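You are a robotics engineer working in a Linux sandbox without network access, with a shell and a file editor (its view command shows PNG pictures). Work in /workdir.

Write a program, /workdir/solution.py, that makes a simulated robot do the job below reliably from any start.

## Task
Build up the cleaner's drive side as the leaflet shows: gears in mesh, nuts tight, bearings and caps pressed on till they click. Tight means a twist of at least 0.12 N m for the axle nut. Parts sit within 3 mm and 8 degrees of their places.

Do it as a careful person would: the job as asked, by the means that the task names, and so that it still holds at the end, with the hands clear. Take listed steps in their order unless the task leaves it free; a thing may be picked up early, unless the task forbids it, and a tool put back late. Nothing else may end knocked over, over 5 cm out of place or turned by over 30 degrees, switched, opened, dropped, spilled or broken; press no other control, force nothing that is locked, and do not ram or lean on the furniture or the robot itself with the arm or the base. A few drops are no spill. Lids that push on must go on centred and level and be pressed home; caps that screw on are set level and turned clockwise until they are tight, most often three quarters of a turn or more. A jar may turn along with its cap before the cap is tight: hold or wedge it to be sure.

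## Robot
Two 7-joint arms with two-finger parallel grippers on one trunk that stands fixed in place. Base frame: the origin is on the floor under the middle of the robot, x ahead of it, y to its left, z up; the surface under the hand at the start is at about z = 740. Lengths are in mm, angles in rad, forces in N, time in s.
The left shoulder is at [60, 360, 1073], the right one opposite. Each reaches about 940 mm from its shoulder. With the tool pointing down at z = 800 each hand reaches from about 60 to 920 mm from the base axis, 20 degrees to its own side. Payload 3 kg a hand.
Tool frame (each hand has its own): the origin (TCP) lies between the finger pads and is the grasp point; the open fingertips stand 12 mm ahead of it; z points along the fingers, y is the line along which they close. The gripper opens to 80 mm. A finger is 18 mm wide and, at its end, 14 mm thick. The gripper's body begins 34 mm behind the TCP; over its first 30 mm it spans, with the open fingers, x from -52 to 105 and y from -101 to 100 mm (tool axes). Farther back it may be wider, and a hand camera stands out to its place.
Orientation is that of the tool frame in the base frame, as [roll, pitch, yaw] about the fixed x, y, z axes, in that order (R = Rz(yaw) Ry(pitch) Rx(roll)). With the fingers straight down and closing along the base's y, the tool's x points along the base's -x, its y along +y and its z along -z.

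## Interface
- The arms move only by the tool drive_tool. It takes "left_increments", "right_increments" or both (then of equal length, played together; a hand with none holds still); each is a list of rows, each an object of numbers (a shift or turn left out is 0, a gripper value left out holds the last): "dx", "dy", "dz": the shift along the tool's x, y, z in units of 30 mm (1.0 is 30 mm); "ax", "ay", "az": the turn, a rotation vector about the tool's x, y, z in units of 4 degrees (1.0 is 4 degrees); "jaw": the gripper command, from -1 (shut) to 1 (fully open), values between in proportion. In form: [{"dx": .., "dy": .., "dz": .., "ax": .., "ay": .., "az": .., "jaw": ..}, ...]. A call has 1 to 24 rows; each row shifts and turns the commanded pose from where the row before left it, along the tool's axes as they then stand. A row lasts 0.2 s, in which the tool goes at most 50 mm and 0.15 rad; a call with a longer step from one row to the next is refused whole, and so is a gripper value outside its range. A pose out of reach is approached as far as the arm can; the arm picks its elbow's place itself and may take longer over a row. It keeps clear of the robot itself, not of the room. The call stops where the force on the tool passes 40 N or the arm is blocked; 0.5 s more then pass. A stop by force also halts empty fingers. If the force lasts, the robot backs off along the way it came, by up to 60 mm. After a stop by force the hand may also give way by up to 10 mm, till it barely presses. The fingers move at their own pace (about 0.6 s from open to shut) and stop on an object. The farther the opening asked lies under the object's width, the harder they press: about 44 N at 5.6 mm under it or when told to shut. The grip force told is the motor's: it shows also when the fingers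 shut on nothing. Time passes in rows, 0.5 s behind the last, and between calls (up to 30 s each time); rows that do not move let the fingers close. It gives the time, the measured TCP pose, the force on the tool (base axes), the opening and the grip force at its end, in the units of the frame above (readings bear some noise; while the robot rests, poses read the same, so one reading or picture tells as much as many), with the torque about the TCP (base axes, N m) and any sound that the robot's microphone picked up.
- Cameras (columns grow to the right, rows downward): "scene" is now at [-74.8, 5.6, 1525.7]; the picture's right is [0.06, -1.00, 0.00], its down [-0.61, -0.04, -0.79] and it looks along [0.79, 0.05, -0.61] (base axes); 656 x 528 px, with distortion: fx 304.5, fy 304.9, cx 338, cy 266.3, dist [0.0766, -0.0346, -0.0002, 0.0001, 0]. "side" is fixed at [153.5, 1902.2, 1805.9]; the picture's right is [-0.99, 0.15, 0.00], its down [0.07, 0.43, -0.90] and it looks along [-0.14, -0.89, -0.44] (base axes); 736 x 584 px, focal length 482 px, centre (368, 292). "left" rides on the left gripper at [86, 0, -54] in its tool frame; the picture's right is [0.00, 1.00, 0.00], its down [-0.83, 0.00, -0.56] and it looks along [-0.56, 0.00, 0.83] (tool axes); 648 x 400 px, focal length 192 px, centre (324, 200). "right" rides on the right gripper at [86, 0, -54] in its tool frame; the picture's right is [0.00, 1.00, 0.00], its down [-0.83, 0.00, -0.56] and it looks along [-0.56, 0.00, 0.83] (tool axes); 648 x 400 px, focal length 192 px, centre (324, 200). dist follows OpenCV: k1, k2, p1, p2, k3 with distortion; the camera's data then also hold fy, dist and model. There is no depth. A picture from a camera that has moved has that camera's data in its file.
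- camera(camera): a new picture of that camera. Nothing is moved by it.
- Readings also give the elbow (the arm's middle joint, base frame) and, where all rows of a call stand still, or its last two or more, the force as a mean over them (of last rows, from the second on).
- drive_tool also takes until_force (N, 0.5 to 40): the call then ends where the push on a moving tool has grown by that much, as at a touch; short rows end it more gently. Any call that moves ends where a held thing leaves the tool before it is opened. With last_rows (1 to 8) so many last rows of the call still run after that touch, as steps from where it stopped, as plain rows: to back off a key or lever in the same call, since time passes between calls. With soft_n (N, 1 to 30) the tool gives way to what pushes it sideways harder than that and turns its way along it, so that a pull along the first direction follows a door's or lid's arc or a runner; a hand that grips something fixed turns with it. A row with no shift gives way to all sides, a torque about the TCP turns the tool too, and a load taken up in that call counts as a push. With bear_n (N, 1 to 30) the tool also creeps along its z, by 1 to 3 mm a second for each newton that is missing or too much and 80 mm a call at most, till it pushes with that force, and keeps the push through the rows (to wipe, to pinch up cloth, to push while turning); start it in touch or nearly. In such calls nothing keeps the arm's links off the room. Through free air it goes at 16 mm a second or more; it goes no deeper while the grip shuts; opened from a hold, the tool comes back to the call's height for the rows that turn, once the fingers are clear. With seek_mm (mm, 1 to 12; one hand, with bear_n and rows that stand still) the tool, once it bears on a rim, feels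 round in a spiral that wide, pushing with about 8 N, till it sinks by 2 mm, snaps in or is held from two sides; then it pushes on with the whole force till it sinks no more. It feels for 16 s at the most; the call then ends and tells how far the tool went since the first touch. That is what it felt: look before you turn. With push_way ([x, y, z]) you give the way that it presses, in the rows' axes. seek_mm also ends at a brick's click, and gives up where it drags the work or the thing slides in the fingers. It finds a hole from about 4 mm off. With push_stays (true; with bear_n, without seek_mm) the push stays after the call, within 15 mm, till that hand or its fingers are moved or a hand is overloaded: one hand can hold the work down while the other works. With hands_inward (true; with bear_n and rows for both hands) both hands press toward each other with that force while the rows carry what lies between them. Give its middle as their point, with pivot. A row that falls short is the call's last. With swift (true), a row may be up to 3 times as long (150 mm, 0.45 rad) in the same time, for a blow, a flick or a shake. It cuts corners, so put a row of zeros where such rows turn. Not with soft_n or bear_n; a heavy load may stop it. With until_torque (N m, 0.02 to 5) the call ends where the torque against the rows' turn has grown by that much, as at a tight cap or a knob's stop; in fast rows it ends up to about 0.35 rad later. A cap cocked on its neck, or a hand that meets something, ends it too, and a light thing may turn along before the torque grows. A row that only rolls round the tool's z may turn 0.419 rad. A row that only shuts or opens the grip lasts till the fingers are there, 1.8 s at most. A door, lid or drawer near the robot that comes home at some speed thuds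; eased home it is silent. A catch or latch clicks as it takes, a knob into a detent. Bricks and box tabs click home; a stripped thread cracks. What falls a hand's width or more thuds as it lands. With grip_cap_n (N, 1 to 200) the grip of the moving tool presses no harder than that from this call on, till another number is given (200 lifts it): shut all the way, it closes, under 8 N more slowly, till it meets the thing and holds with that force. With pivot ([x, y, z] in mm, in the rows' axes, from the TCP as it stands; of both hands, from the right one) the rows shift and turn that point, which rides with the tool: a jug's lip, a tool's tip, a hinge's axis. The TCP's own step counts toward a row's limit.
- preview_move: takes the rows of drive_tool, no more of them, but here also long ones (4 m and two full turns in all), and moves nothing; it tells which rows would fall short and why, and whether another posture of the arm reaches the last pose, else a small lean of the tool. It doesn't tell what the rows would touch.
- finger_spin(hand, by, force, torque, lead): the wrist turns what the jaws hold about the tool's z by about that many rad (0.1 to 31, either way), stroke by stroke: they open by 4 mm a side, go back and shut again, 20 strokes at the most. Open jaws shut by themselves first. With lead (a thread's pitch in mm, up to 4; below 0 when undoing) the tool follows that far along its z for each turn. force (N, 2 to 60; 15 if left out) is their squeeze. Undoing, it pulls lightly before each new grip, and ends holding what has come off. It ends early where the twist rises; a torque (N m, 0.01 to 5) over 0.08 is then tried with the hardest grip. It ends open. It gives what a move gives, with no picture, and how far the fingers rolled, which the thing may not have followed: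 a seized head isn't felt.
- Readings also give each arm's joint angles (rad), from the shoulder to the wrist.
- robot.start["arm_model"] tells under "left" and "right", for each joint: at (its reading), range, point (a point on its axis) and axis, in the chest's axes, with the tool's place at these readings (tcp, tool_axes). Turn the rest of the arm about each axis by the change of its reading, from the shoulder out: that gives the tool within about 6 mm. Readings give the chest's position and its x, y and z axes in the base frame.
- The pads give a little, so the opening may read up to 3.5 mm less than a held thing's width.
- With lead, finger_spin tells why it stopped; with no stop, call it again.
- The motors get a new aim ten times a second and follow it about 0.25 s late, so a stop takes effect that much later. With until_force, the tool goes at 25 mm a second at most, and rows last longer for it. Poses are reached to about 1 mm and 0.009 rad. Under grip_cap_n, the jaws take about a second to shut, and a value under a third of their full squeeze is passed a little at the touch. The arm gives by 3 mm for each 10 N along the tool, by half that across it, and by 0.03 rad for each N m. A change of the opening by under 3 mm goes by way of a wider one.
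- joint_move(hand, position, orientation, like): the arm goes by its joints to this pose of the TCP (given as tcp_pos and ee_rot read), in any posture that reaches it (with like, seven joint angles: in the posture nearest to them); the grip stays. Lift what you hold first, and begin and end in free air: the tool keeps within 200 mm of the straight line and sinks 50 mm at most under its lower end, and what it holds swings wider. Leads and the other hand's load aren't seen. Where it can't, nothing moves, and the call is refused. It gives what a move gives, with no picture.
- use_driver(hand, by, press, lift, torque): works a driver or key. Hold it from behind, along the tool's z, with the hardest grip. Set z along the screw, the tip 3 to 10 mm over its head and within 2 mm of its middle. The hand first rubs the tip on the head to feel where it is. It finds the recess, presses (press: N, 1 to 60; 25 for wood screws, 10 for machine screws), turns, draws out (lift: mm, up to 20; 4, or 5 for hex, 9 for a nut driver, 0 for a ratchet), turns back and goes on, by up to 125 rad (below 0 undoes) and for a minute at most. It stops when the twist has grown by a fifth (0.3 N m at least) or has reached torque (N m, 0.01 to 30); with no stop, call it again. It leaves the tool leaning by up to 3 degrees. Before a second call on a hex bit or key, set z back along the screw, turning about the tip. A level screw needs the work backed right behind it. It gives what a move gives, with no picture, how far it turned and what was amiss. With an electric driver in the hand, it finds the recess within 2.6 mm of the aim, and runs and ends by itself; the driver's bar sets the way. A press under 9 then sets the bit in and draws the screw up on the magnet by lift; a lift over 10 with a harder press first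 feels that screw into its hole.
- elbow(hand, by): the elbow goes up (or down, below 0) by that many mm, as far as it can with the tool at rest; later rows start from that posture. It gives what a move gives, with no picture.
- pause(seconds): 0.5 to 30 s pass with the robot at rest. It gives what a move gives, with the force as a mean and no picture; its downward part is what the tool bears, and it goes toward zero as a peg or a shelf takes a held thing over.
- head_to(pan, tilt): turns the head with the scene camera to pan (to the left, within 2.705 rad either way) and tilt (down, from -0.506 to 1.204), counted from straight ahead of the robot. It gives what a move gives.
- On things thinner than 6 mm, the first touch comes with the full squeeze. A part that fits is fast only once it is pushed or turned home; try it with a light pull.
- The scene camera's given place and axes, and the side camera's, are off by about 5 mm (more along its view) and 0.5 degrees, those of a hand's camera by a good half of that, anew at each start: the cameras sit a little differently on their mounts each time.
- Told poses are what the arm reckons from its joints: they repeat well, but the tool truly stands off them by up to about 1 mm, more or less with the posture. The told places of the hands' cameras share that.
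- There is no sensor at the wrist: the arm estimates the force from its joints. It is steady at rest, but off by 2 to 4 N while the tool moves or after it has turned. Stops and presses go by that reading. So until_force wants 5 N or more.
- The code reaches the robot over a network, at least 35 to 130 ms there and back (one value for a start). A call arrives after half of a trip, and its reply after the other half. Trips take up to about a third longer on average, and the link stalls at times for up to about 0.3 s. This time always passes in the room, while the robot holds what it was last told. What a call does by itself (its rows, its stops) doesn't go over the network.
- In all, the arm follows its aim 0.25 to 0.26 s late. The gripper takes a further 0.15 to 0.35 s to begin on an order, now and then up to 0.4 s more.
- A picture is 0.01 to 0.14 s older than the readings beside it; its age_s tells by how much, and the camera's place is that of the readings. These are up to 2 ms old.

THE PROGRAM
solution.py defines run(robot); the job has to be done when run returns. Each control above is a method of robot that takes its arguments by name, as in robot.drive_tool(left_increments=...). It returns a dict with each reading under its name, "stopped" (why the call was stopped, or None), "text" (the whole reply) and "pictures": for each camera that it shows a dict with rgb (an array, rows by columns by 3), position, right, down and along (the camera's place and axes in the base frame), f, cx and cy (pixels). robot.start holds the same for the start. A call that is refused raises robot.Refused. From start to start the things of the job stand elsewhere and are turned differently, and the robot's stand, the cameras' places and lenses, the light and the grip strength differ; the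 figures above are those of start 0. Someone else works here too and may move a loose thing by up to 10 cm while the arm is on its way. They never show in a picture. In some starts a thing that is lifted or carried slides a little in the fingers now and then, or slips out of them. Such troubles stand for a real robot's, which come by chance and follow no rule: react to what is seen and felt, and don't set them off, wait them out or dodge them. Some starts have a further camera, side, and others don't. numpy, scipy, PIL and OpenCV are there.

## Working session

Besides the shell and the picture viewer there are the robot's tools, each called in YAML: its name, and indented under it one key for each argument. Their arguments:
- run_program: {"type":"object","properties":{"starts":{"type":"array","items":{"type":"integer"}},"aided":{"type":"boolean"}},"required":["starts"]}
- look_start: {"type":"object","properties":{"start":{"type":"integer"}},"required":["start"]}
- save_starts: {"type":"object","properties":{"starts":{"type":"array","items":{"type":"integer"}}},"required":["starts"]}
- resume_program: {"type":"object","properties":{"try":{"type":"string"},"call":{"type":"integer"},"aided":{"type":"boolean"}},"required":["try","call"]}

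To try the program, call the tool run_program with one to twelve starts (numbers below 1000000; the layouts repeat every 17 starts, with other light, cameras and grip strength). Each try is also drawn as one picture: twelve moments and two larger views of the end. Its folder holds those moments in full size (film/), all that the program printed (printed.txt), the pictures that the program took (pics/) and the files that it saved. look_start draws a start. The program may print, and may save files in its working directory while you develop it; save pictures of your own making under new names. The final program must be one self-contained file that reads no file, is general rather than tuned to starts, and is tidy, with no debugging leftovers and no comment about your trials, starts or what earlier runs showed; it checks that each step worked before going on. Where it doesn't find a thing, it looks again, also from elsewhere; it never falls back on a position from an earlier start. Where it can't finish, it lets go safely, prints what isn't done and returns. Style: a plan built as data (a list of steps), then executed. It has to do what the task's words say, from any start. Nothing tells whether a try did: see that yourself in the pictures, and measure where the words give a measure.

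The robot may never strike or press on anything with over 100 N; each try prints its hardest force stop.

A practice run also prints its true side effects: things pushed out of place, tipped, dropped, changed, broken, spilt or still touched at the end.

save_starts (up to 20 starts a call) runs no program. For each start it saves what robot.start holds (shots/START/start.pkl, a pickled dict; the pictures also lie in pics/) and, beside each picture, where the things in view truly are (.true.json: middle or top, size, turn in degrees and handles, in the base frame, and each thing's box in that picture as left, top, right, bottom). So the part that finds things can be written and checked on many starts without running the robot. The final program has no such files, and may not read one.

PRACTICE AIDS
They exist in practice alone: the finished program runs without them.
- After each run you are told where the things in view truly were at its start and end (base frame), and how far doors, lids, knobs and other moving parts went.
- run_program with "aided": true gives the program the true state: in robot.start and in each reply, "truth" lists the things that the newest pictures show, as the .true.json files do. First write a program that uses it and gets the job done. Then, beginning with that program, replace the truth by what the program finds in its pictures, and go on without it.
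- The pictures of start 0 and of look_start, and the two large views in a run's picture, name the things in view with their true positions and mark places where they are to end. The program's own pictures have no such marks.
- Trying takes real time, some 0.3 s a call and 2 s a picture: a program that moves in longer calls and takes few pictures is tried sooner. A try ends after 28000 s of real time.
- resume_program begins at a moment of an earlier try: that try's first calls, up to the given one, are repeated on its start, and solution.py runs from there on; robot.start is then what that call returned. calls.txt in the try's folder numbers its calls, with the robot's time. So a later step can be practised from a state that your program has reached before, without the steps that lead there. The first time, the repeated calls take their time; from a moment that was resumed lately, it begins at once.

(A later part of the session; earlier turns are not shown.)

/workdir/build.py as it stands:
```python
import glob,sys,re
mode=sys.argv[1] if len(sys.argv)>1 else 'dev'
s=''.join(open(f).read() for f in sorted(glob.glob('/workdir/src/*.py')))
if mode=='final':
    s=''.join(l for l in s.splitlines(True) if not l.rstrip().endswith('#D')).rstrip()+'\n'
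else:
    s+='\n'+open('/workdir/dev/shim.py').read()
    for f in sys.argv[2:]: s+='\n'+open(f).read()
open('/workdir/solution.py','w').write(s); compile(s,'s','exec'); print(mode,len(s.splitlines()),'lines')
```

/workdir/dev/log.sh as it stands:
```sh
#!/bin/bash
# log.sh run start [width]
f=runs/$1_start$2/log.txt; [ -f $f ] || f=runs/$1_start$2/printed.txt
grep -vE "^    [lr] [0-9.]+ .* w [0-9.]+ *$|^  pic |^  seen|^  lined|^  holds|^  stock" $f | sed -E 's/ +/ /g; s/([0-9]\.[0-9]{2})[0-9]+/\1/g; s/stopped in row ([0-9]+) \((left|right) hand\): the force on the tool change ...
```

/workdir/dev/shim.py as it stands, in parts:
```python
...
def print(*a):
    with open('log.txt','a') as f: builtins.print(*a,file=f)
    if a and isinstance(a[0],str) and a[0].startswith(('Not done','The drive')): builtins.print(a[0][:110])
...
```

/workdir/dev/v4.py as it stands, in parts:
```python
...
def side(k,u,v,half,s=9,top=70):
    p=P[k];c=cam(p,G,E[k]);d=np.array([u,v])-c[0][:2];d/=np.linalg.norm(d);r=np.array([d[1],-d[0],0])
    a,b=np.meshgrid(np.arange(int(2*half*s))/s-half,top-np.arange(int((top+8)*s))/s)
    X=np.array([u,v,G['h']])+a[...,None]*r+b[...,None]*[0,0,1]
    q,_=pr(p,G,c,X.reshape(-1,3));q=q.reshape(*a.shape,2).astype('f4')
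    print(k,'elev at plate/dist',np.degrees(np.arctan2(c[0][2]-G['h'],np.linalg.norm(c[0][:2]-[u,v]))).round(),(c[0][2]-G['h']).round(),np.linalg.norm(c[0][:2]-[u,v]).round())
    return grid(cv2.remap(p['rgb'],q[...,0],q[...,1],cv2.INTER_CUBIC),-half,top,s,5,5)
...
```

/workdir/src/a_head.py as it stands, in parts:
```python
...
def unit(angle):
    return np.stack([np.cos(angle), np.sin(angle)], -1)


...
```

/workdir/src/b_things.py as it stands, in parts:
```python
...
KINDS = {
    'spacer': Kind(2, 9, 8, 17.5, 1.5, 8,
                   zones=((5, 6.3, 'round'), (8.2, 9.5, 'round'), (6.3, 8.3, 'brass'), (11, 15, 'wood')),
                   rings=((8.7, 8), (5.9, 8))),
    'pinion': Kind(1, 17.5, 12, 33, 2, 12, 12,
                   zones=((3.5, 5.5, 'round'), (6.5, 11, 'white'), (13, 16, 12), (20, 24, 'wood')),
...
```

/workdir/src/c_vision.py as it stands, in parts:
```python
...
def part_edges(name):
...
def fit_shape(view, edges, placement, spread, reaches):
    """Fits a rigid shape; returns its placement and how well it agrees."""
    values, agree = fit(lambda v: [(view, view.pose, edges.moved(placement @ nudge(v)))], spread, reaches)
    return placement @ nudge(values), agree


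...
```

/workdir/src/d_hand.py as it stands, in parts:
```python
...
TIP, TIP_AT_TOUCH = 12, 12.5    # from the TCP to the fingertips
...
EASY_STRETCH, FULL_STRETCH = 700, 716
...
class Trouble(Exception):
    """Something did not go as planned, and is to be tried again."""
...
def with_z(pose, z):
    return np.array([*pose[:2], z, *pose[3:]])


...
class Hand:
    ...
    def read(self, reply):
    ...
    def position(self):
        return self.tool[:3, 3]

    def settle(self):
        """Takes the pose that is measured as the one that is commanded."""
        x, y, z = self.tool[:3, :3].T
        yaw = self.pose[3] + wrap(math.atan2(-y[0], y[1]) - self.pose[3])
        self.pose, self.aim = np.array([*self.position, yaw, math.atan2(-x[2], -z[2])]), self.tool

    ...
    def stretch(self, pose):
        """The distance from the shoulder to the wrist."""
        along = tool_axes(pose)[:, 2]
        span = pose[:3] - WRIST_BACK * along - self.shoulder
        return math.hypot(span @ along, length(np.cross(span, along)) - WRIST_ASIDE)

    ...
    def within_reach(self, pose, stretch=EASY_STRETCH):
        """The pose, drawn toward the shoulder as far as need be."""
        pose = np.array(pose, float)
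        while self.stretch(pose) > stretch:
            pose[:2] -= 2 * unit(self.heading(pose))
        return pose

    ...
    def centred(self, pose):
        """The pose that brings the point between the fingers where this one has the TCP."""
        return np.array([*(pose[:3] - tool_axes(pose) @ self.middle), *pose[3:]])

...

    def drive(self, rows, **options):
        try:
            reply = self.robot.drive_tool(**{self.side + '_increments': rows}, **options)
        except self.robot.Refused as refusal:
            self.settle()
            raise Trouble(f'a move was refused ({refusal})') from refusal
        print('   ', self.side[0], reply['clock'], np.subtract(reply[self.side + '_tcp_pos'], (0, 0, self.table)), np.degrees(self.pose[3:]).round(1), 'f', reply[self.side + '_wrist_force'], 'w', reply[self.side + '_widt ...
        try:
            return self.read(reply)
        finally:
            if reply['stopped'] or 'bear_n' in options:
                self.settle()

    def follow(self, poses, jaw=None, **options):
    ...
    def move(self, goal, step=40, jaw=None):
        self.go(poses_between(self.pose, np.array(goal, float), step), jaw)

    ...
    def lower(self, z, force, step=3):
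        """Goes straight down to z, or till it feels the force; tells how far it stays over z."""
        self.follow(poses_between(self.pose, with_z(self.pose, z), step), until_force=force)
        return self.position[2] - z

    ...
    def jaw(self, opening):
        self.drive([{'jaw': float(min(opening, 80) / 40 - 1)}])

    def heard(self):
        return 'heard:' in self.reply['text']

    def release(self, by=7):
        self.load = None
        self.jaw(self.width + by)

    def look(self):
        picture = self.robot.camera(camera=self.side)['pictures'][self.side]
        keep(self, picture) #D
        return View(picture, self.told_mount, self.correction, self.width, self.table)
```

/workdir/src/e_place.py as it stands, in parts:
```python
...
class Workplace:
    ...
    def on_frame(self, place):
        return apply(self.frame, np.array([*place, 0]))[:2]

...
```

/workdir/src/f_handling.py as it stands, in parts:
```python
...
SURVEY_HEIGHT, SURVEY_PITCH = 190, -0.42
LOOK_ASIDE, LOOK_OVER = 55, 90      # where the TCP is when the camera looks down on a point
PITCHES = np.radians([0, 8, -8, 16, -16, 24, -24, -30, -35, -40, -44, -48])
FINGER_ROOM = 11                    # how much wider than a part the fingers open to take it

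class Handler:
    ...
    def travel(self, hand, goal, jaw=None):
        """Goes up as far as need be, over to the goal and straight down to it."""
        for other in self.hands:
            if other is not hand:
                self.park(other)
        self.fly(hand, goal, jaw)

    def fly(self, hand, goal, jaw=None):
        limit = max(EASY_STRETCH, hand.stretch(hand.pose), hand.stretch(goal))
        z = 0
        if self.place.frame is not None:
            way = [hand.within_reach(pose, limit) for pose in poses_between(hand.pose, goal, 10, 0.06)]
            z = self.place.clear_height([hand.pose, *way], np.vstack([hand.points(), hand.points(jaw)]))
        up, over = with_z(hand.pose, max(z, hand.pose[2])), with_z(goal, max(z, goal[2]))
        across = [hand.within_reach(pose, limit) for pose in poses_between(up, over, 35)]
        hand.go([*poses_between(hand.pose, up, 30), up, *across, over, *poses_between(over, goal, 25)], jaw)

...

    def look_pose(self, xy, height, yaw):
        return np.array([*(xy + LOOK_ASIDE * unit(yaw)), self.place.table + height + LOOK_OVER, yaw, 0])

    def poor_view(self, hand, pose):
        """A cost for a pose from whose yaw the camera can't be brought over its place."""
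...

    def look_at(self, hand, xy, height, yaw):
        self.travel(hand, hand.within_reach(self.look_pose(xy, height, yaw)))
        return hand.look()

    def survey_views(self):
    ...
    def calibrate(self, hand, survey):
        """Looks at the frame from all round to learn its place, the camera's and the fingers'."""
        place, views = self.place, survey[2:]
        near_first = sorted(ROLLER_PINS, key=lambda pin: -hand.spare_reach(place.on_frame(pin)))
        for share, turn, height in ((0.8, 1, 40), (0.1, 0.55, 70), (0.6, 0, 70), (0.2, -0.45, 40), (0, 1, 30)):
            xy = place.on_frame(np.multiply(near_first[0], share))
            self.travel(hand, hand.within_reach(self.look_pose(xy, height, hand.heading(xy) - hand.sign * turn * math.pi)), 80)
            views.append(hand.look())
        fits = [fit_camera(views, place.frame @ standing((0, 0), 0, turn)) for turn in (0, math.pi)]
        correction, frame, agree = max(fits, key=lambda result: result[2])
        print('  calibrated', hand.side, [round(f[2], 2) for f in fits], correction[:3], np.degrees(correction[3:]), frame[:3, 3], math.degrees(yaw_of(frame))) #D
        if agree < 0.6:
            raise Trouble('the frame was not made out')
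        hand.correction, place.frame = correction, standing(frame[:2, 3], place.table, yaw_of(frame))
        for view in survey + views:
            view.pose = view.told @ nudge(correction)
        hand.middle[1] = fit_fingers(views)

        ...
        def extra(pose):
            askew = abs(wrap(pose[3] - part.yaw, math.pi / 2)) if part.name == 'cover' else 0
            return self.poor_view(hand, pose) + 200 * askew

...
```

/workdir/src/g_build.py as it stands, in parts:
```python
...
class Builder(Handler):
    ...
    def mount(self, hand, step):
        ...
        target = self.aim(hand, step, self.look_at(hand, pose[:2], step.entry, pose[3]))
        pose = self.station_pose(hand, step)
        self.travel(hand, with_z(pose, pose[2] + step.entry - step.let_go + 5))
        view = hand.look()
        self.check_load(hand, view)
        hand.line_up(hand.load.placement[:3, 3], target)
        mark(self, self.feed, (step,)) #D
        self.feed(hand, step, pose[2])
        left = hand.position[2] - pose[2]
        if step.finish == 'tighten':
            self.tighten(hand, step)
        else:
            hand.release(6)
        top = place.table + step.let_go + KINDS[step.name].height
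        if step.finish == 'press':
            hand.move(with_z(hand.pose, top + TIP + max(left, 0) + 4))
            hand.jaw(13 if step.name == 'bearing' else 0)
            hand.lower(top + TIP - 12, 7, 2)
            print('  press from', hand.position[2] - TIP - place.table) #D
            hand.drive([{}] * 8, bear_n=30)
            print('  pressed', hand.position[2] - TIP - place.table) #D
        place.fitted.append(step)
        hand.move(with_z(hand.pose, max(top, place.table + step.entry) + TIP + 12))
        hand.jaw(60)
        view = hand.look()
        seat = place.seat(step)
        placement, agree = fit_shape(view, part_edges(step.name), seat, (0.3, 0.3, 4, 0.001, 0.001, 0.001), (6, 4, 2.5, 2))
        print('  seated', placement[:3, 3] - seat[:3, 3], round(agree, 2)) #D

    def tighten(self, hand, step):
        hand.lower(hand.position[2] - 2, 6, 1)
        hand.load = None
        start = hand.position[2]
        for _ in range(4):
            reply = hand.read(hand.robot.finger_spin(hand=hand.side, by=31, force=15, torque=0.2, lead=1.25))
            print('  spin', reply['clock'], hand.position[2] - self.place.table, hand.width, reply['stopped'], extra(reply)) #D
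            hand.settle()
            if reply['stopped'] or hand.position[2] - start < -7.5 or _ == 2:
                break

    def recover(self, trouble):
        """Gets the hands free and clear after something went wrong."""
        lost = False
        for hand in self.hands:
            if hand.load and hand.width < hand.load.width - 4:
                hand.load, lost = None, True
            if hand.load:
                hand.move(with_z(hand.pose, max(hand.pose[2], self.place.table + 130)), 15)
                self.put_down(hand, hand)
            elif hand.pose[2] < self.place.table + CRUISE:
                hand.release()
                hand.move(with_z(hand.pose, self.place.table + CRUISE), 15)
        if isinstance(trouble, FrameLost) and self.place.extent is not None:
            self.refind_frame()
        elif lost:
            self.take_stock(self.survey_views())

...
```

run_program:
  starts: [7,6,5,13]

```text
start 7: the program ran to its end; ended at 1003 s after 402 calls; force stops 0; side effects: none; picture: runs/018_start7/film.png
truly, at the start (base frame, mm): cleaner side frame middle [802.0, -29.0, 776.0], turned -92.0 degrees; white pinion middle [611.0, -172.0, 746.0], turned 107.0 degrees; large idler gear middle [615.0, -434.0, 746.0], turned 17.0 degrees; small idler gear middle [681.0, -94.0, 746.0], turned 128.0 degrees; axle spacer middle [568.0, 151.0, 744.0], turned -128.0 degrees; drive wheel middle [816.0, 272.0, 761.0], turned 71.0 degrees; bumper roller middle [625.0, 119.0, 749.0], turned -97.0 degrees; axle spacer middle [809.0, -241.0, 744.0], turned 138.0 degrees; drive wheel middle [713.0, -342.0, 761.0], turned 88.0 degrees; bumper roller middle [811.0, -436.0, 749.0], turned 130.0 degrees; gear cover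 middle [589.0, -9.0, 751.0], turned 157.0 degrees; sealed bearing middle [703.0, 80.0, 744.0], turned 170.0 degrees; axle nut middle [673.0, 358.0, 747.0], turned -90.0 degrees; sealed bearing middle [696.0, -228.0, 744.0], turned -31.0 degrees; axle nut middle [814.0, -314.0, 747.0], turned 131.0 degrees; push cap middle [623.0, -244.0, 746.0], turned -101.0 degrees
truly, at the end (base frame, mm): cleaner side frame middle [715.0, 70.0, 776.0], turned -75.0 degrees; white pinion middle [716.0, 66.0, 765.0], turned 99.0 degrees; large idler gear middle [705.0, 104.0, 765.0], turned -80.0 degrees; small idler gear middle [725.0, 32.0, 765.0], turned 100.0 degrees; drive wheel middle [691.0, 158.0, 780.0], turned 71.0 degrees; bumper roller middle [625.0, 119.0, 749.0], turned -97.0 degrees; drive wheel middle [739.0, -17.0, 780.0], turned 25.0 degrees; bumper roller middle [811.0, -436.0, 749.0], turned 130.0 degrees; gear cover middle [589.0, -9.0, 751.0], turned 157.0 degrees; sealed bearing middle [691.0, 158.0, 800.0], turned 174.0 degrees; axle nut middle [691.0, 158.0, 812.0], turned 60.0 degrees; sealed bearing middle [739.0, -17.0, 800.0], turned -96.0 degrees; axle nut middle [739.0, -17.0, 812.0], turned -79.0 degrees; push cap middle [623.0, -244.0, 746.0], turned -101.0 degrees; push cap middle [575.0, 242.0, 746.0], turned -59.0 degrees; push cap middle [679.0, -161.0, 746.0], turned 177.0 degrees
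Not done: roller at (163, 0); roller at (-163, 0); cover at (5, 0); cap at (163, 0); cap at (-163, 0); cap at

start 6: the program ran to its end; ended at 500 s after 261 calls; force stops 0; side effects: none; picture: runs/018_start6/film.png
truly, at the start (base frame, mm): cleaner side frame middle [770.0, 15.0, 776.0], turned -90.0 degrees; white pinion middle [793.0, 257.0, 746.0], turned -134.0 degrees; large idler gear middle [623.0, -96.0, 746.0], turned 41.0 degrees; small idler gear middle [705.0, 298.0, 746.0], turned -144.0 degrees; axle spacer middle [835.0, 311.0, 744.0], turned -7.0 degrees; drive wheel middle [656.0, 474.0, 761.0], turned 92.0 degrees; bumper roller middle [613.0, 208.0, 749.0], turned -101.0 degrees; axle spacer middle [811.0, -241.0, 744.0], turned -76.0 degrees; drive wheel middle [927.0, -347.0, 761.0], turned -61.0 degrees; bumper roller middle [653.0, -197.0, 749.0], turned -143.0 degrees; gear cover middle [598.0, 22.0, 751.0], turned -8.0 degrees; sealed bearing middle [860.0, 165.0, 744.0], turned 82.0 degrees; axle nut middle [866.0, 256.0, 747.0], turned 74.0 degrees; sealed bearing middle [758.0, -232.0, 744.0], turned 84.0 degrees; axle nut middle [806.0, -360.0, 747.0], turned 80.0 degrees; push cap middle [593.0, -179.0, 746.0], turned 81.0 degrees
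truly, at the end (base frame, mm): cleaner side frame middle [731.0, 74.0, 776.0], turned -90.0 degrees; white pinion middle [731.0, 69.0, 765.0], turned -30.0 degrees; large idler gear middle [731.0, 109.0, 765.0], turned 9.0 degrees; small idler gear middle [731.0, 34.0, 765.0], turned -123.0 degrees; axle spacer middle [731.0, 165.0, 755.0], turned -7.0 degrees; drive wheel middle [656.0, 474.0, 761.0], turned 92.0 degrees; bumper roller middle [613.0, 208.0, 749.0], turned -101.0 degrees; axle spacer middle [731.0, -17.0, 755.0], turned -78.0 degrees; drive wheel middle [628.0, -109.0, 761.0], turned -50.0 degrees; bumper roller middle [653.0, -197.0, 749.0], turned -143.0 degrees; gear cover middle [598.0, 22.0, 751.0], turned -8.0 degrees; sealed bearing middle [809.0, 260.0, 744.0], turned 102.0 degrees; sealed bearing middle [758.0, -232.0, 744.0], turned 84.0 degrees; axle nut middle [806.0, -360.0, 747.0], turned 80.0 degrees; push cap middle [593.0, -179.0, 746.0], turned 81.0 degrees; push cap middle [650.0, 261.0, 746.0], turned 113.0 degrees
Not done: wheel at (90.9, 0); wheel at (-90.9, 0); bearing at (90.9, 0); bearing at (-90.9, 0); nut at (90.9,

start 5: the program ran to its end; ended at 514 s after 247 calls; force stops 0; side effects: none; picture: runs/018_start5/film.png
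truly, at the start (base frame, mm): cleaner side frame middle [856.0, 12.0, 776.0], turned 86.0 degrees; white pinion middle [703.0, -266.0, 746.0], turned -111.0 degrees; large idler gear middle [723.0, -172.0, 746.0], turned 113.0 degrees; small idler gear middle [578.0, 139.0, 746.0], turned -177.0 degrees; axle spacer middle [606.0, 233.0, 744.0], turned -172.0 degrees; drive wheel middle [800.0, 413.0, 761.0], turned 76.0 degrees; bumper roller middle [593.0, 362.0, 749.0], turned 159.0 degrees; axle spacer middle [729.0, -403.0, 744.0], turned 156.0 degrees; drive wheel middle [844.0, -418.0, 761.0], turned -128.0 degrees; bumper roller middle [797.0, -287.0, 749.0], turned 61.0 degrees; gear cover middle [625.0, -21.0, 751.0], turned -69.0 degrees; sealed bearing middle [727.0, -40.0, 744.0], turned 73.0 degrees; axle nut middle [642.0, 162.0, 747.0], turned 171.0 degrees; sealed bearing middle [640.0, -538.0, 744.0], turned 166.0 degrees; axle nut middle [682.0, -350.0, 747.0], turned -63.0 degrees; push cap middle [749.0, -515.0, 746.0], turned 131.0 degrees
truly, at the end (base frame, mm): cleaner side frame middle [747.0, 149.0, 776.0], turned 85.0 degrees; white pinion middle [747.0, 154.0, 765.0], turned -95.0 degrees; large idler gear middle [771.0, -99.0, 746.0], turned -135.0 degrees; small idler gear middle [750.0, 190.0, 765.0], turned 52.0 degrees; axle spacer middle [754.0, 240.0, 755.0], turned -177.0 degrees; drive wheel middle [800.0, 413.0, 761.0], turned 76.0 degrees; bumper roller middle [593.0, 362.0, 749.0], turned 159.0 degrees; axle spacer middle [740.0, 59.0, 755.0], turned 161.0 degrees; drive wheel middle [844.0, -418.0, 761.0], turned -128.0 degrees; bumper roller middle [797.0, -287.0, 749.0], turned 61.0 degrees; gear cover middle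 [625.0, -21.0, 751.0], turned -69.0 degrees; sealed bearing middle [690.0, -88.0, 744.0], turned 74.0 degrees; axle nut middle [642.0, 162.0, 747.0], turned 171.0 degrees; sealed bearing middle [640.0, -538.0, 744.0], turned 166.0 degrees; axle nut middle [682.0, -350.0, 747.0], turned -63.0 degrees; push cap middle [749.0, -515.0, 746.0], turned 131.0 degrees
Not done: large gear at (-35.45, 0); wheel at (90.9, 0); wheel at (-90.9, 0); bearing at (90.9, 0); bearing at

start 13: the program ran to its end; ended at 919 s after 392 calls; force stops 0; side effects: none; picture: runs/018_start13/film.png
truly, at the start (base frame, mm): cleaner side frame middle [770.0, 15.0, 776.0], turned -90.0 degrees; white pinion middle [879.0, -81.0, 746.0], turned -67.0 degrees; large idler gear middle [609.0, -65.0, 746.0], turned -113.0 degrees; small idler gear middle [645.0, 212.0, 746.0], turned -131.0 degrees; axle spacer middle [581.0, 56.0, 744.0], turned -45.0 degrees; drive wheel middle [955.0, 360.0, 761.0], turned -97.0 degrees; bumper roller middle [604.0, 133.0, 749.0], turned 45.0 degrees; axle spacer middle [615.0, -169.0, 744.0], turned -102.0 degrees; drive wheel middle [793.0, -417.0, 761.0], turned -156.0 degrees; bumper roller middle [726.0, -240.0, 749.0], turned 109.0 degrees; gear cover middle [786.0, 375.0, 751.0], turned -121.0 degrees; sealed bearing middle [755.0, 273.0, 744.0], turned 113.0 degrees; axle nut middle [627.0, 27.0, 747.0], turned 103.0 degrees; sealed bearing middle [602.0, -233.0, 744.0], turned 43.0 degrees; axle nut middle [784.0, -264.0, 747.0], turned -111.0 degrees; push cap middle [670.0, -150.0, 746.0], turned -162.0 degrees
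truly, at the end (base frame, mm): cleaner side frame middle [720.0, 54.0, 776.0], turned -91.0 degrees; white pinion middle [720.0, 49.0, 765.0], turned 29.0 degrees; large idler gear middle [721.0, 90.0, 765.0], turned -63.0 degrees; small idler gear middle [720.0, 14.0, 765.0], turned -79.0 degrees; axle spacer middle [722.0, 145.0, 755.0], turned -45.0 degrees; drive wheel middle [955.0, 360.0, 761.0], turned -97.0 degrees; bumper roller middle [604.0, 133.0, 749.0], turned 45.0 degrees; drive wheel middle [719.0, -37.0, 780.0], turned -122.0 degrees; bumper roller middle [726.0, -240.0, 749.0], turned 109.0 degrees; gear cover middle [786.0, 375.0, 751.0], turned -121.0 degrees; sealed bearing middle [755.0, 273.0, 744.0], turned 113.0 degrees; axle nut middle [627.0, 27.0, 747.0], turned 103.0 degrees; sealed bearing middle [602.0, -233.0, 744.0], turned 43.0 degrees; axle nut middle [784.0, -264.0, 747.0], turned -111.0 degrees; push cap middle [670.0, -150.0, 746.0], turned -162.0 degrees; push cap middle [584.0, -277.0, 746.0], turned 8.0 degrees
Not done: wheel at (-90.9, 0); bearing at (90.9, 0); bearing at (-90.9, 0); nut at (90.9, 0); nut at (-90.9, 0
```

```bash
cd /workdir; dev/log.sh 018 7 330 | grep -n "" | sed -n '/do bearing at (90.9/,$p' | cut -d: -f2- | grep -v "^ station\|^ pinned\|^ pin \|^ gripped" | head -90
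```

```text
== 23 do bearing at (90.9, 0) t 548.7
 pick bearing right [ 697. -229.82] 0.0 cost 6.17e-11
 r 560.8 [ 696.4 -229. 13.3] [0. 0.] f [1.2, 0.6, 0.5] w 36.2 {'until_force': 10} 
 frame [717. 69.27 739.84] -75.51 moved [-0.08 -1.69] 0.81
 in hand [-0.61 -1.19 13.3 ] [-0.76 0.05 -0.2 ] 0.6
== 24 feed bearing at (90.9, 0) t 568.8
 r 570.7 [739.9 -17.5 76.3] [-56. 0.] f [0.6, -1.2, 2.9] w 24.5 {'until_force': 9} 
 left 1.49
 r 576.6 [740.6 -17.6 77.2] [-56. 0.] f [1.5, -0.3, 0.8] w 12.6 {'until_force': 7} heard: snap | TOUCH9
 press from 65.20
 r 578.8 [741.3 -17.1 76.7] [-56.1 -0.1] f [-8.9, -4.0, 30.4] w 14.0 {'bear_n': 30} 
 pressed 64.70
 seated [-0.35 -0.19 -0.86] 0.51
== 25 do bearing at (-90.9, 0) t 582.2
 pick bearing left [570.06 79.97] -0.0 cost 2.79e-11
 l 595.1 [570.6 79.8 13.8] [-0. 0.] f [0.0, 0.4, -0.4] w 36.7 {'until_force': 10} 
 frame [716.2 70.2 739.88] -75.68 moved [-0.81 0.93] 0.83
 in hand [ 0.37 -0.48 13.7 ] [-0.51 0.31 -0.05] 0.65
== 26 feed bearing at (-90.9, 0) t 603.2
 l 605.1 [694. 158.1 75.2] [4.4 0. ] f [-0.3, 0.4, 0.0] w 24.7 {'until_force': 9} 
 left -0.00
 l 610.3 [694.2 158.4 77.2] [4.4 0. ] f [0.0, -0.4, -0.4] w 12.6 {'until_force': 7} heard: snap | TOUCH7
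 press from 65.20
 l 612.4 [695. 157.9 77. ] [ 4.5 -0.2] f [-10.7, 2.1, 30.3] w 12.8 {'bear_n': 30} 
 pressed 65.0
 seated [-0.23 -0.12 0.41] 0.71
== 27 do nut at (90.9, 0) t 616.1
 pick nut right [ 814.63 -316.27] 0.0 cost 2.69e-11
 r 628.7 [ 815.8 -315.5 15. ] [-70. 0.] f [1.0, 0.7, 1.3] w 38.0 {'until_force': 10} 
 frame [716.37 68.68 740.03] -75.73 moved [ 0.17 -1.52] 0.86
 in hand [-0.29 -1.19 14.9 ] [-1.1 0.81 0.02] 0.91
== 28 feed nut at (90.9, 0) t 636.6
 r 637.9 [739.8 -18.9 86.7] [-65.5 0. ] f [-0.9, -2.1, 2.0] w 26.8 {'until_force': 9} 
 left 1.79
 r 638.7 [739.8 -18.9 86.7] [-65.5 0. ] f [-1.6, -1.1, 3.0] w 26.8 {'until_force': 6} 
 spin 701.3 83.70 42.3 None fingers rolled: 16.23 | strokes: 6
 spin 765.0 81.70 42.1 None fingers rolled: 15.53 | strokes: 6
 spin 799.9 81.10 42.1 the twist at the wrist rose to the torque asked for fingers rolled: 3.21 | strokes: 4 | stopped: the twist at the wrist rose to the torque asked for
 seated [ 0.87 -0.42 1.33] 0.6
== 29 do nut at (-90.9, 0) t 802.1
 pick nut left [673.95 357.89] -0.0 cost 4.35e-13
 l 814.7 [674.8 358.2 15.5] [-0. 0.] f [-0.1, 0.6, 0.5] w 37.4 {'until_force': 10} 
 frame [717.28 69.39 740.07] -75.32 moved [0.92 0.71] 0.83
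 in hand [-0.03 -0.48 15.3 ] [-1.17 0.35 0.06] 0.88
== 30 feed nut at (-90.9, 0) t 822.3
 l 823.6 [694.4 157.5 87.3] [4.2 0. ] f [-2.4, 1.1, 0.6] w 27.0 {'until_force': 9} 
 left 1.99
 l 824.5 [694.4 157.5 87.3] [4.2 0. ] f [-0.8, -0.2, 2.1] w 27.0 {'until_force': 6} 
 spin 890.5 82.5 42.5 None fingers rolled: 19.89 | strokes: 7
 spin 963.3 80.20 42.1 the twist at the wrist rose to the torque asked for fingers rolled: 15.11 | strokes: 7 | stopped: the twist at the wrist rose to the torque asked for
 seated [-0.24 0.15 4. ] 0.71
== 31 do roller at (163, 0) t 965.4
 l 969.5 [601.6 273. 181.3] [ 7.3 -0.1] f [2.2, 0.4, 2.1] w 60.1 left hand out of reach, approached as far as the arm can: row 12 (row 12: joint 7 at its end (1 is at the shoulder); short by 4.0 mm and 0.03 rad)
 l 971.1 [597.7 270.2 183.2] [0. 0.] f [2.1, 1.4, 1.5] w 60.1 left hand out of reach, approached as far as the arm can: row 1 (row 1: joint 2, 7 at its end (1 is at the shoulder); short by 11.0 mm and 0.10 rad)
 l 971.9 [596.8 270.2 184.2] [0. 0.] f [1.1, 2.1, 2.3] w 60.1 left hand out of reach, approached as far as the arm can: row 1 (row 1: joint 2, 7 at its end (1 is at the shoulder); short by 16.0 mm and 0.12 rad)
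the left hand was held up on its way: trying again
== 32 do roller at (163, 0) t 971.9
 l 973.2 [595.7 270. 184.4] [0. 0.] f [1.6, 0.7, 3.5] w 60.1 left hand out of reach, approached as far as the arm can: row 3 (row 3: joint 2, 7 at its end (1 is at the shoulder); short by 16.0 mm and 0.12 rad)
 l 974.0 [593.8 270.1 185.3] [0. 0.] f [0.5, 1.2, 3.6] w 60.1 left hand out of reach, approached as far as the arm can: row 1 (row 1: joint 2, 7 at its end (1 is at the shoulder); short by 16.0 mm and 0.12 rad)
the left hand was held up on its way: trying again
== 33 do roller at (163, 0) t 974.0
 l 975.2 [593.1 270. 185.1] [0. 0.] f [2.5, 1.0, 2.5] w 60.1 left hand out of reach, approached as far as the arm can: row 3 (row 3: joint 2, 7 at its end (1 is at the shoulder); short by 16.0 mm and 0.12 rad)
 l 976.0 [591.9 270.2 186.2] [0. 0.] f [3.0, 1.9, 2.0] w 60.1 left hand out of reach, approached as far as the arm can: row 1 (row 1: joint 2, 7 at its end (1 is at the shoulder); short by 16.0 mm and 0.12 rad)
the left hand was held up on its way: trying again
== 34 do roller at (163, 0) t 976.0
 l 977.3 [590.9 270.1 186.5] [0. 0.] f [1.0, 1.7, 1.7] w 60.1 left hand out of reach, approached as far as the arm can: row 3 (row 3: joint 2, 7 at its end (1 is at the shoulder); short by 16.0 mm and 0.12 rad)
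 l 978.1 [588.9 270.3 187.3] [0. 0.] f [1.0, 1.2, 2.8] w 60.1 left hand out of reach, approached as far as the arm can: row 1 (row 1: joint 2, 7 at its end (1 is at the shoulder); short by 16.0 mm and 0.12 rad)
the left hand was held up on its way: trying again
== 35 do roller at (163, 0) t 978.1
 l 979.4 [588.1 270. 188. ] [0. 0.] f [1.3, 1.5, 1.6] w 60.1 left hand out of reach, approached as far as the arm can: row 3 (row 3: joint 2, 7 at its end (1 is at the shoulder); short by 16.0 mm and 0.12 rad)
 l 980.2 [587. 270.2 187.9] [0. 0.] f [1.4, 1.7, 2.0] w 60.1 left hand out of reach, approached as far as the arm can: row 1 (row 1: joint 2, 7 at its end (1 is at the shoulder); short by 16.0 mm and 0.12 rad)
the left hand was held up on its way: trying again
== 36 do roller at (163, 0) t 980.2
 l 981.6 [585.7 269.2 188.5] [0. 0.] f [1.5, 1.5, 1.9] w 60.1 left hand out of reach, approached as far as the arm can: row 3 (row 3: joint 2, 7 at its end (1 is at the shoulder); short by 16.0 mm and 0.12 rad)
 l 982.4 [584.6 269.3 189. ] [0. 0.] f [1.6, 1.1, 2.8] w 60.1 left hand out of reach, approached as far as the arm can: row 1 (row 1: joint 2, 7 at its end (1 is at the shoulder); short by 16.0 mm and 0.12 rad)
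the left hand was held up on its way: trying again
== 37 do roller at (163, 0) t 982.4
 l 983.7 [582.7 268.8 190.1] [0. 0.] f [0.7, 1.5, 2.7] w 60.1 left hand out of reach, approached as far as the arm can: row 3 (row 3: joint 2, 7 at its end (1 is at the shoulder); short by 16.0 mm and 0.12 rad)
 l 984.5 [581.6 268.8 190. ] [0. 0.] f [2.3, 1.2, 2.5] w 60.1 left hand out of reach, approached as far as the arm can: row 1 (row 1: joint 2, 7 at its end (1 is at the shoulder); short by 16.0 mm and 0.12 rad)
the left hand was held up on its way: trying again
== 38 do roller at (163, 0) t 984.5
 l 985.8 [581. 269.3 191. ] [0. 0.] f [1.5, 2.4, 2.1] w 60.1 left hand out of reach, approached as far as the arm can: row 3 (row 3: joint 2, 7 at its end (1 is at the shoulder); short by 16.0 mm and 0.12 rad)
 l 986.6 [579.7 269. 190.9] [0. 0.] f [1.8, 2.0, 1.0] w 60.1 left hand out of reach, approached as far as the arm can: row 1 (row 1: joint 2, 7 at its end (1 is at the shoulder); short by 15.0 mm and 0.12 rad)
the left hand was held up on its way: trying again
== 39 withdraw t 986.6
 l 987.8 [578.9 269.2 192.2] [0. 0.] f [1.5, 1.7, 2.0] w 60.1 left hand out of reach, approached as far as the arm can: row 3 (row 3: joint 2, 7 at its end (1 is at the shoulder); short by 15.0 mm and 0.12 rad)
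 l 988.6 [577.4 269. 191.9] [0. 0.] f [2.3, 1.4, 2.6] w 60.1 left hand out of reach, approached as far as the arm can: row 1 (row 1: joint 2, 7 at its end (1 is at the shoulder); short by 15.0 mm and 0.12 rad)
the left hand was held up on its way: trying again
== 40 withdraw t 988.6
 l 989.8 [575.9 269. 192.8] [0. 0.] f [1.4, 1.0, 1.9] w 60.1 left hand out of reach, approached as far as the arm can: row 3 (row 3: joint 2, 7 at its end (1 is at the shoulder); short by 15.0 mm and 0.12 rad)
```

```bash
cd /workdir && for s in 6 5 13; do echo "--- $s"; grep -E "trying again|^==" runs/018_start$s/log.txt | grep -v "feed" | cut -c1-90 | tail -22 | uniq | awk '{printf "%s; ", $0} END {print ""}'; done; grep -h "seek_mm" runs/018*/log.txt | sed -E 's/ +/ /g' | cut -c1-330 | head -20
```

```text
--- 6
== 2 bring_frame t 156.6; == 3 fetch_far_parts t 230.2; == 4 do spacer at (90.9, 0) t 294.4; == 6 do spacer at (-90.9, 0) t 325.5; == 8 do pinion at (5, 0) t 355.8; == 10 do small gear at (40.45, 0) t 379.6; == 12 do large gear at (-35.45, 0) t 402.3; == 14 do wheel at (90.9, 0) t 423.2; the right hand was held up on its way: trying again; == 15 withdraw t 467.8; the right hand was held up on its way: trying again; == 16 withdraw t 493.4; 
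--- 5
== 3 fetch_far_parts t 230.2; == 4 do spacer at (90.9, 0) t 278.1; == 6 do spacer at (-90.9, 0) t 309.6; == 8 do pinion at (5, 0) t 361.5; == 10 do small gear at (40.45, 0) t 413.1; == 12 do large gear at (-35.45, 0) t 436.2; the right hand was held up on its way: trying again; == 13 do large gear at (-35.45, 0) t 468.9; the right hand was held up on its way: trying again; == 14 do large gear at (-35.45, 0) t 491.0; the right hand was held up on its way: trying again; == 15 do large gear at (-35.45, 0) t 495.8; the right hand was held up on its way: trying again; == 16 do large gear at (-35.45, 0) t 500.3; the right hand was held up on its way: trying again; == 17 do large gear at (-35.45, 0) t 502.6; the right hand was held up on its way: trying again; == 18 do large gear at (-35.45, 0) t 504.8; the right hand was held up on its way: trying again; == 19 do large gear at (-35.45, 0) t 507.1; the right hand was held up on its way: trying again; == 20 withdraw t 509.3; 
--- 13
== 7 do spacer at (-90.9, 0) t 288.4; == 9 do pinion at (5, 0) t 317.8; == 11 do small gear at (40.45, 0) t 346.1; == 13 do large gear at (-35.45, 0) t 371.3; == 15 do wheel at (90.9, 0) t 393.4; == 17 do wheel at (-90.9, 0) t 423.9; the wheel is not where it was: trying again; == 18 do wheel at (-90.9, 0) t 491.3; the wheel is not where it was: trying again; == 19 do wheel at (-90.9, 0) t 551.9; the wheel is not where it was: trying again; == 20 do wheel at (-90.9, 0) t 612.3; the wheel is not where it was: trying again; == 21 do wheel at (-90.9, 0) t 671.5; the wheel is not where it was: trying again; == 22 do wheel at (-90.9, 0) t 731.2; the wheel is not where it was: trying again; == 23 do wheel at (-90.9, 0) t 790.4; the wheel is not where it was: trying again; == 24 do wheel at (-90.9, 0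) t 849.7; the wheel is not where it was: trying again; == 25 withdraw t 910.9; 
```

```bash
cd /workdir && for s in 6 5; do echo "--- $s"; grep -m1 -B7 -A2 "held up" runs/018_start$s/log.txt | sed -E 's/ +/ /g; s/\(1 is at the shoulder\)//; s/hand out of reach, approached as far as the arm can/OOR/' | cut -c1-260; done; echo --- 13; grep -m1 -B16 -A2 "not where it was" <(sed -n '/== 17/,$p' runs/018_start13/log.txt) | sed -E 's/ +/ /g' | cut -c1-200; python3 - <<'EOF'
import pickle
st=pickle.load(open('/workdir/shots/0/start.pkl','rb'))
for s in('left','right'):
    a=st['arm_model'][s]
    print(s,{k:v for k,v in a.items()})
print([k for k in st])
EOF
```

```text
--- 6
 r 436.2 [ 809.8 -170.3 46.85] [-79. 0.] f [-0.1, 1.4, -0.8] w 49.0 {'until_force': 10} 
 r 438.0 [ 809.9 -170.4 47.05] [-79. 0.] f [-0.2, 1.0, -1.1] w 38.1 
 gripped [ 0.5 0.03 47.05] 38.1
 r 439.0 [ 809.5 -169.7 60.85] [-79. 0.] f [-0.3, 2.6, 0.4] w 38.1 
 station wheel at (90.9, 0) 0.21115043566997316 [732.21 -17.02 806. -1.31 0. ]
 r 441.0 [ 768.1 -106. 152.45] [-75. 0.] f [-1.9, 2.2, -0.2] w 38.1 right OOR: row 7 (row 7: joint 1, 7 at its end ; short by 12.0 mm and 0.0 rad)
 r 441.7 [ 764.3 -101.2 154.45] [-75. 0.] f [-1.0, 2.5, 0.1] w 38.1 right OOR: row 1 (row 1: joint 1, 7 at its end ; short by 8.0 mm and 0.0 rad)
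the right hand was held up on its way: trying again
 r 442.7 [ 764.4 -101.2 154.05] [-75.4 -0.2] f [-0.9, 2.5, 0.8] w 38.1 
 r 444.4 [ 692.8 -108.2 125.85] [-75.4 0. ] f [-0.7, 2.2, -0.8] w 38.1 right OOR: row 5 (row 5: joint 1, 7 at its end ; short by 10.0 mm and 0.017 rad)
--- 5
 r 449.6 [ 723.1 -172.3 14.2] [-4.9 0. ] f [0.3, -0.2, 0.3] w 64.9 {'until_force': 10} 
 r 451.3 [ 723.1 -172. 13.6] [-4.9 0. ] f [0.4, 0.2, -0.2] w 52.8 
 gripped [ 0.29 1.04 13.6 ] 52.8
 r 452.3 [ 722.7 -171.8 30. ] [-4.9 0. ] f [0.9, 0.7, -2.0] w 52.8 
 r 457.9 [664.8 18.1 49.9] [156.4 0. ] f [-4.5, -0.5, -1.5] w 52.8 right OOR: row 24 (row 24: joint 1, 2 at its end ; short by 10.0 mm and 0.122 rad)
 r 458.8 [664.5 18.1 49.5] [215.1 0. ] f [-4.6, -0.4, -1.6] w 52.8 right OOR: row 1 (row 1: joint 1, 2 at its end ; short by 9.0 mm and 0.122 rad)
 r 459.6 [664. 19.5 50.3] [215.1 0. ] f [-4.6, -0.3, -1.4] w 52.8 right OOR: row 1 (row 1: joint 1, 2 at its end ; short by 10.0 mm and 0.122 rad)
the right hand was held up on its way: trying again
 r 461.6 [664.1 19. 129.4] [150.2 0. ] f [-5.9, 1.2, -1.0] w 52.8 
 r 464.6 [769.5 -99.8 23.7] [150.2 0. ] f [-5.0, 1.2, -1.8] w 52.8 
--- 13
 r 458.9 [ 553.9 -402.9 198.35] [160.8 -22.1] f [-0.1, -0.5, -1.3] w 80.0 
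 r 460.5 [ 561. -400.4 190.65] [175.4 -24.1] f [-0.8, -0.6, -1.5] w 80.0 
 pic 51 survey_views<take_for
 r 463.7 [ 789.9 -399.7 190.85] [176.9 -24.1] f [-0.2, -0.3, -0.7] w 80.0 
 pic 52 survey_views<take_for
 r 467.2 [ 768.9 -119.9 189.65] [198.7 -24.1] f [-1.6, -0.5, -0.9] w 80.0 
 pic 53 survey_views<take_for
 r 470.2 [ 559.7 -120.7 189.35] [205.7 -24.1] f [-0.2, 0.7, -1.8] w 80.0 
 pic 54 survey_views<take_for
 stock [('cap', 670.0, -151.0, 0.92), ('cover', 786.0, 374.0, 0.92), ('cap', 650.0, 293.0, 0.91), ('cap', 696.0, 498.0, 0.9), ('roller', 603.0, 133.0, 0.88), ('cap', 585.0, -282.0, 0.85), ('wheel', 95
 r 481.6 [ 497.8 -363.3 260.45] [44.1 -5.2] f [-0.7, 0.3, -1.2] w 80.0 
 r 484.0 [ 480.5 -430.6 278.95] [0. 0.] f [-0.1, -0.3, -1.7] w 80.0 
 l 489.5 [802.9 368.2 142.75] [-158.4 0. ] f [0.0, 0.0, -0.2] w 80.0 
 l 491.3 [847.1 359.8 123.55] [-180. 0.] f [-2.1, -0.7, -0.1] w 80.0 
 pic 55 look_at<examine
 seen []
the wheel is not where it was: trying again
== 18 do wheel at (-90.9, 0) t 491.3
 l 495.6 [560.1 399.2 190.65] [-175.4 -24.1] f [-0.2, -0.9, -0.3] w 80.0 
left {'at': [0.25883, -0.23562, 0.13073, 2.34537, 0.03456, 1.02887, 0.36861], 'range': [[-2.86234, 2.86234], [-1.72788, 1.72788], [-2.86234, 2.86234], [0.10472, 3.03687], [-2.86234, 2.86234], [-0.57596, 3.12414], [-3.64774, 2.07694]], 'point': [[60.0, 360.0, 0.0], [60.0, 360.0, 0.0], [-11.3, 378.9, 307.3], [62.8, 348.1, 326.4], [408.6, 211.8, 199.4], [408.6, 211.8, 199.4], [490.9, 180.2, 92.5]], 'axis': [[0.0, 0.0, -1.0], [0.256, 0.9667, 0.0], [0.2256, -0.0597, -0.9724], [0.3763, 0.926, 0.0304], [-0.8, 0.3082, 0.5147], [0.3599, 0.933, 0.0008], [-0.0014, -0.0003, 1.0]], 'slides': [False, False, False, False, False, False, False], 'tcp': [491.0, 180.2, -7.5], 'tool_axes': [[-1.0, -0.0005, -0.0014], [-0.0005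, 1.0, 0.0003], [0.0014, 0.0003, -1.0]]}
right {'at': [0.10263, -0.02688, 0.0829, 2.14326, 0.00262, 1.02468, 0.18361], 'range': [[-2.86234, 2.86234], [-1.72788, 1.72788], [-2.86234, 2.86234], [0.10472, 3.03687], [-2.86234, 2.86234], [-0.57596, 3.12414], [-3.64774, 2.07694]], 'point': [[60.0, -360.0, 0.0], [60.0, -360.0, 0.0], [51.6, -360.9, 315.9], [132.6, -345.7, 318.1], [497.4, -277.5, 189.3], [497.4, -277.5, 189.3], [583.9, -261.4, 82.3]], 'axis': [[0.0, 0.0, 1.0], [-0.1024, 0.9947, 0.0], [-0.0267, -0.0027, 0.9996], [-0.1844, 0.9829, -0.0022], [0.8403, 0.1565, -0.519], [-0.1831, 0.9831, -0.0001], [0.0003, 0.0, -1.0]], 'slides': [False, False, False, False, False, False, False], 'tcp': [583.9, -261.4, -17.7], 'tool_axes': [[-1.0, -0.0006, -0.0003], [-0.0006, 1.0, 0.0], [0.0003, 0.0, -1.0]]}
['stopped', 'text', 'clock', 'left_tcp_pos', 'left_ee_rot', 'left_wrist_force', 'left_ft_torque', 'left_width', 'left_grasp_force', 'left_joint angles', 'left_elbow', 'right_tcp_pos', 'right_ee_rot', 'right_wrist_force', 'right_ft_torque', 'right_width', 'right_grasp_force', 'right_joint angles', 'right_elbow', 'chest position', 'chest axes', 'head pan, tilt', 'pictures', 'arm_model']
```

```bash
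cd /workdir && python3 - <<'EOF'
def sub(f,a,b,n=1):
    s=open(f).read(); assert s.count(a)>=1,(f,a); assert n==0 or s.count(a)==n,(f,a,s.count(a)); open(f,'w').write(s.replace(a,b))
H='src/d_hand.py'
sub(H,'''    def drive(self, rows, **options):
        try:
            reply = self.robot.drive_tool(**{self.side + '_increments': rows}, **options)
        except self.robot.Refused as refusal:
            self.settle()
            raise Trouble(f'a move was refused ({refusal})') from refusal
        print('   ', self.side[0], reply['clock'], np.subtract(reply[self.side + '_tcp_pos'], (0, 0, self.table)), np.degrees(self.pose[3:]).round(1), 'f', reply[self.side + '_wrist_force'], 'w', reply[self.side + '_width'], options or '', extra(reply)) #D
        try:
            return self.read(reply)
        finally:
            if reply['stopped'] or 'bear_n' in options:
                self.settle()
''','''    def command(self, control, exact=False, **arguments):
        """Calls a control; unless it is exact and runs to its end, the hand goes on from where it is found."""
        try:
            reply = control(**arguments)
        except self.robot.Refused as refusal:
            self.settle()
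            raise Trouble(f'a move was refused ({refusal})') from refusal
        print('   ', self.side[0], reply['clock'], np.subtract(reply[self.side + '_tcp_pos'], (0, 0, self.table)), np.degrees(self.pose[3:]).round(1), 'q', np.round(reply[self.side + '_joint angles'], 1), 'f', reply[self.side + '_wrist_force'], 'w', reply[self.side + '_width'], {k: v for k, v in arguments.items() if 'incr' not in k} or '', extra(reply)) #D
        try:
            return self.read(reply)
        finally:
            if reply['stopped'] or not exact:
                self.settle()

    def drive(self, rows, **options):
        return self.command(self.robot.drive_tool, 'bear_n' not in options, **{self.side + '_increments': rows}, **options)

    @property
    def wound(self):
        """How far the arm has drifted from the posture with its elbow upright."""
        return abs(self.reply[self.side + '_joint angles'][2])

    def unwind(self):
        heading = self.heading(self.pose)
        posture = [-self.sign * heading, 0.3, 0, 2, 0, 0.9, self.sign * (self.pose[3] - heading)]
        self.command(self.robot.joint_move, hand=self.side, position=self.position.tolist(),
                     orientation=self.reply[self.side + '_ee_rot'], like=[float(angle) for angle in posture])
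''')
F='src/f_handling.py'
sub(F,'''    def fly(self, hand, goal, jaw=None):
''','''    def fly(self, hand, goal, jaw=None):
        if hand.wound > WOUND and not hand.load:
            hand.move(hand.within_reach(with_z(hand.pose, max(hand.pose[2], self.place.table + UNWIND_HEIGHT))))
            hand.unwind()
''')
sub(F,'''FINGER_ROOM = 11 ''','''WOUND, UNWIND_HEIGHT = 0.7, 170     # from this drift on, the arm's posture is set right, this high up
FINGER_ROOM = 11 ''')
sub(F,'''    def look_pose(self, xy, height, yaw):
        return np.array([*(xy + LOOK_ASIDE * unit(yaw)), self.place.table + height + LOOK_OVER, yaw, 0])

''','')
sub(F,'''        self.travel(hand, hand.within_reach(self.look_pose(xy, height, yaw)))
        return hand.look()
''','''        """Looks down on a point; if that is far out, the hand leans toward it."""
        pose = np.array([*(xy + LOOK_ASIDE * unit(yaw)), self.place.table + height + LOOK_OVER, yaw, 0])
        while hand.stretch(pose) > EASY_STRETCH and math.cos(yaw - hand.heading(xy)) < -0.7 and pose[4] > SURVEY_PITCH:
            pose[4] -= 0.07
        self.travel(hand, hand.within_reach(pose), jaw)
        return hand.look()
''')
sub(F,'def look_at(self, hand, xy, height, yaw):','def look_at(self, hand, xy, height, yaw, jaw=None):')
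sub(F,'''            self.travel(hand, hand.within_reach(self.look_pose(xy, height, hand.heading(xy) - hand.sign * turn * math.pi)), 80)
            views.append(hand.look())
''','''            views.append(self.look_at(hand, xy, height, hand.heading(xy) - hand.sign * turn * math.pi, 80))
''')
G='src/g_build.py'
s=open(G).read()
a=s.index('        left = hand.position[2] - pose[2]\n        if step.finish'); b=s.index('    def recover(self')
s=s[:a]+'''        if step.finish == 'tighten':
            self.tighten(hand, step)
        else:
            hand.release(6)
        place.fitted.append(step)
        if step.finish == 'press':
            self.press(hand, step)
        if step.finish == 'tighten':
            self.feel_top(hand, step)
        hand.move(with_z(hand.pose, place.table + max(step.let_go + KINDS[step.name].height, step.entry) + TIP + 12))
        hand.jaw(60)
        view = hand.look()
        seat = place.seat(step)
        placement, agree = fit_shape(view, part_edges(step.name), seat, (0.3, 0.3, 4, 0.001, 0.001, 0.001), (6, 4, 2.5, 2))
        print('  seated', placement[:3, 3] - seat[:3, 3], round(agree, 2)) #D

    def feel_top(self, hand, step):
        """Sets the fingertips on a part that is on its pin; tells how far it stands over its seat."""
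        place, height = self.place, KINDS[step.name].height
        home = place.table + step.seat + height + TIP_AT_TOUCH
        hand.move(with_z(hand.pose, place.table + step.entry + height + TIP + 3))
        hand.jaw(13 if step.name == 'bearing' else 0)
        hand.move(hand.centred(np.array([*place.on_frame(step.place), *hand.pose[2:]])))
        proud = hand.lower(home - 6, 7, 2) - 6
        print('  proud', proud) #D
        return proud

    def press(self, hand, step):
        home = self.place.table + step.seat + KINDS[step.name].height + TIP_AT_TOUCH
        self.feel_top(hand, step)
        for force in (20, 32):
            if hand.heard():
                break
            hand.drive([{}] * 8, bear_n=force)
            print('  pressed', hand.position[2] - home) #D

    def tighten(self, hand, step):
        hand.load = None
        for _ in range(6):
            reply = hand.command(hand.robot.finger_spin, hand=hand.side, by=31, force=15, torque=0.2, lead=1.25)
            print('  torque', reply[hand.side + '_ft_torque']) #D
            if reply['stopped']:
                break

'''+s[b:]
open(G,'w').write(s)
sub('dev/log.sh','cut -c1-${3:-200}',"sed -E 's/ q \\[[^]]*\\]//; s/\\(1 is at the shoulder\\)//; s/hand out of reach, approached as far as the arm can/OOR/' | cut -c1-${3:-200}")
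EOF
python3 build.py dev
```

```text
dev 1548 lines
```

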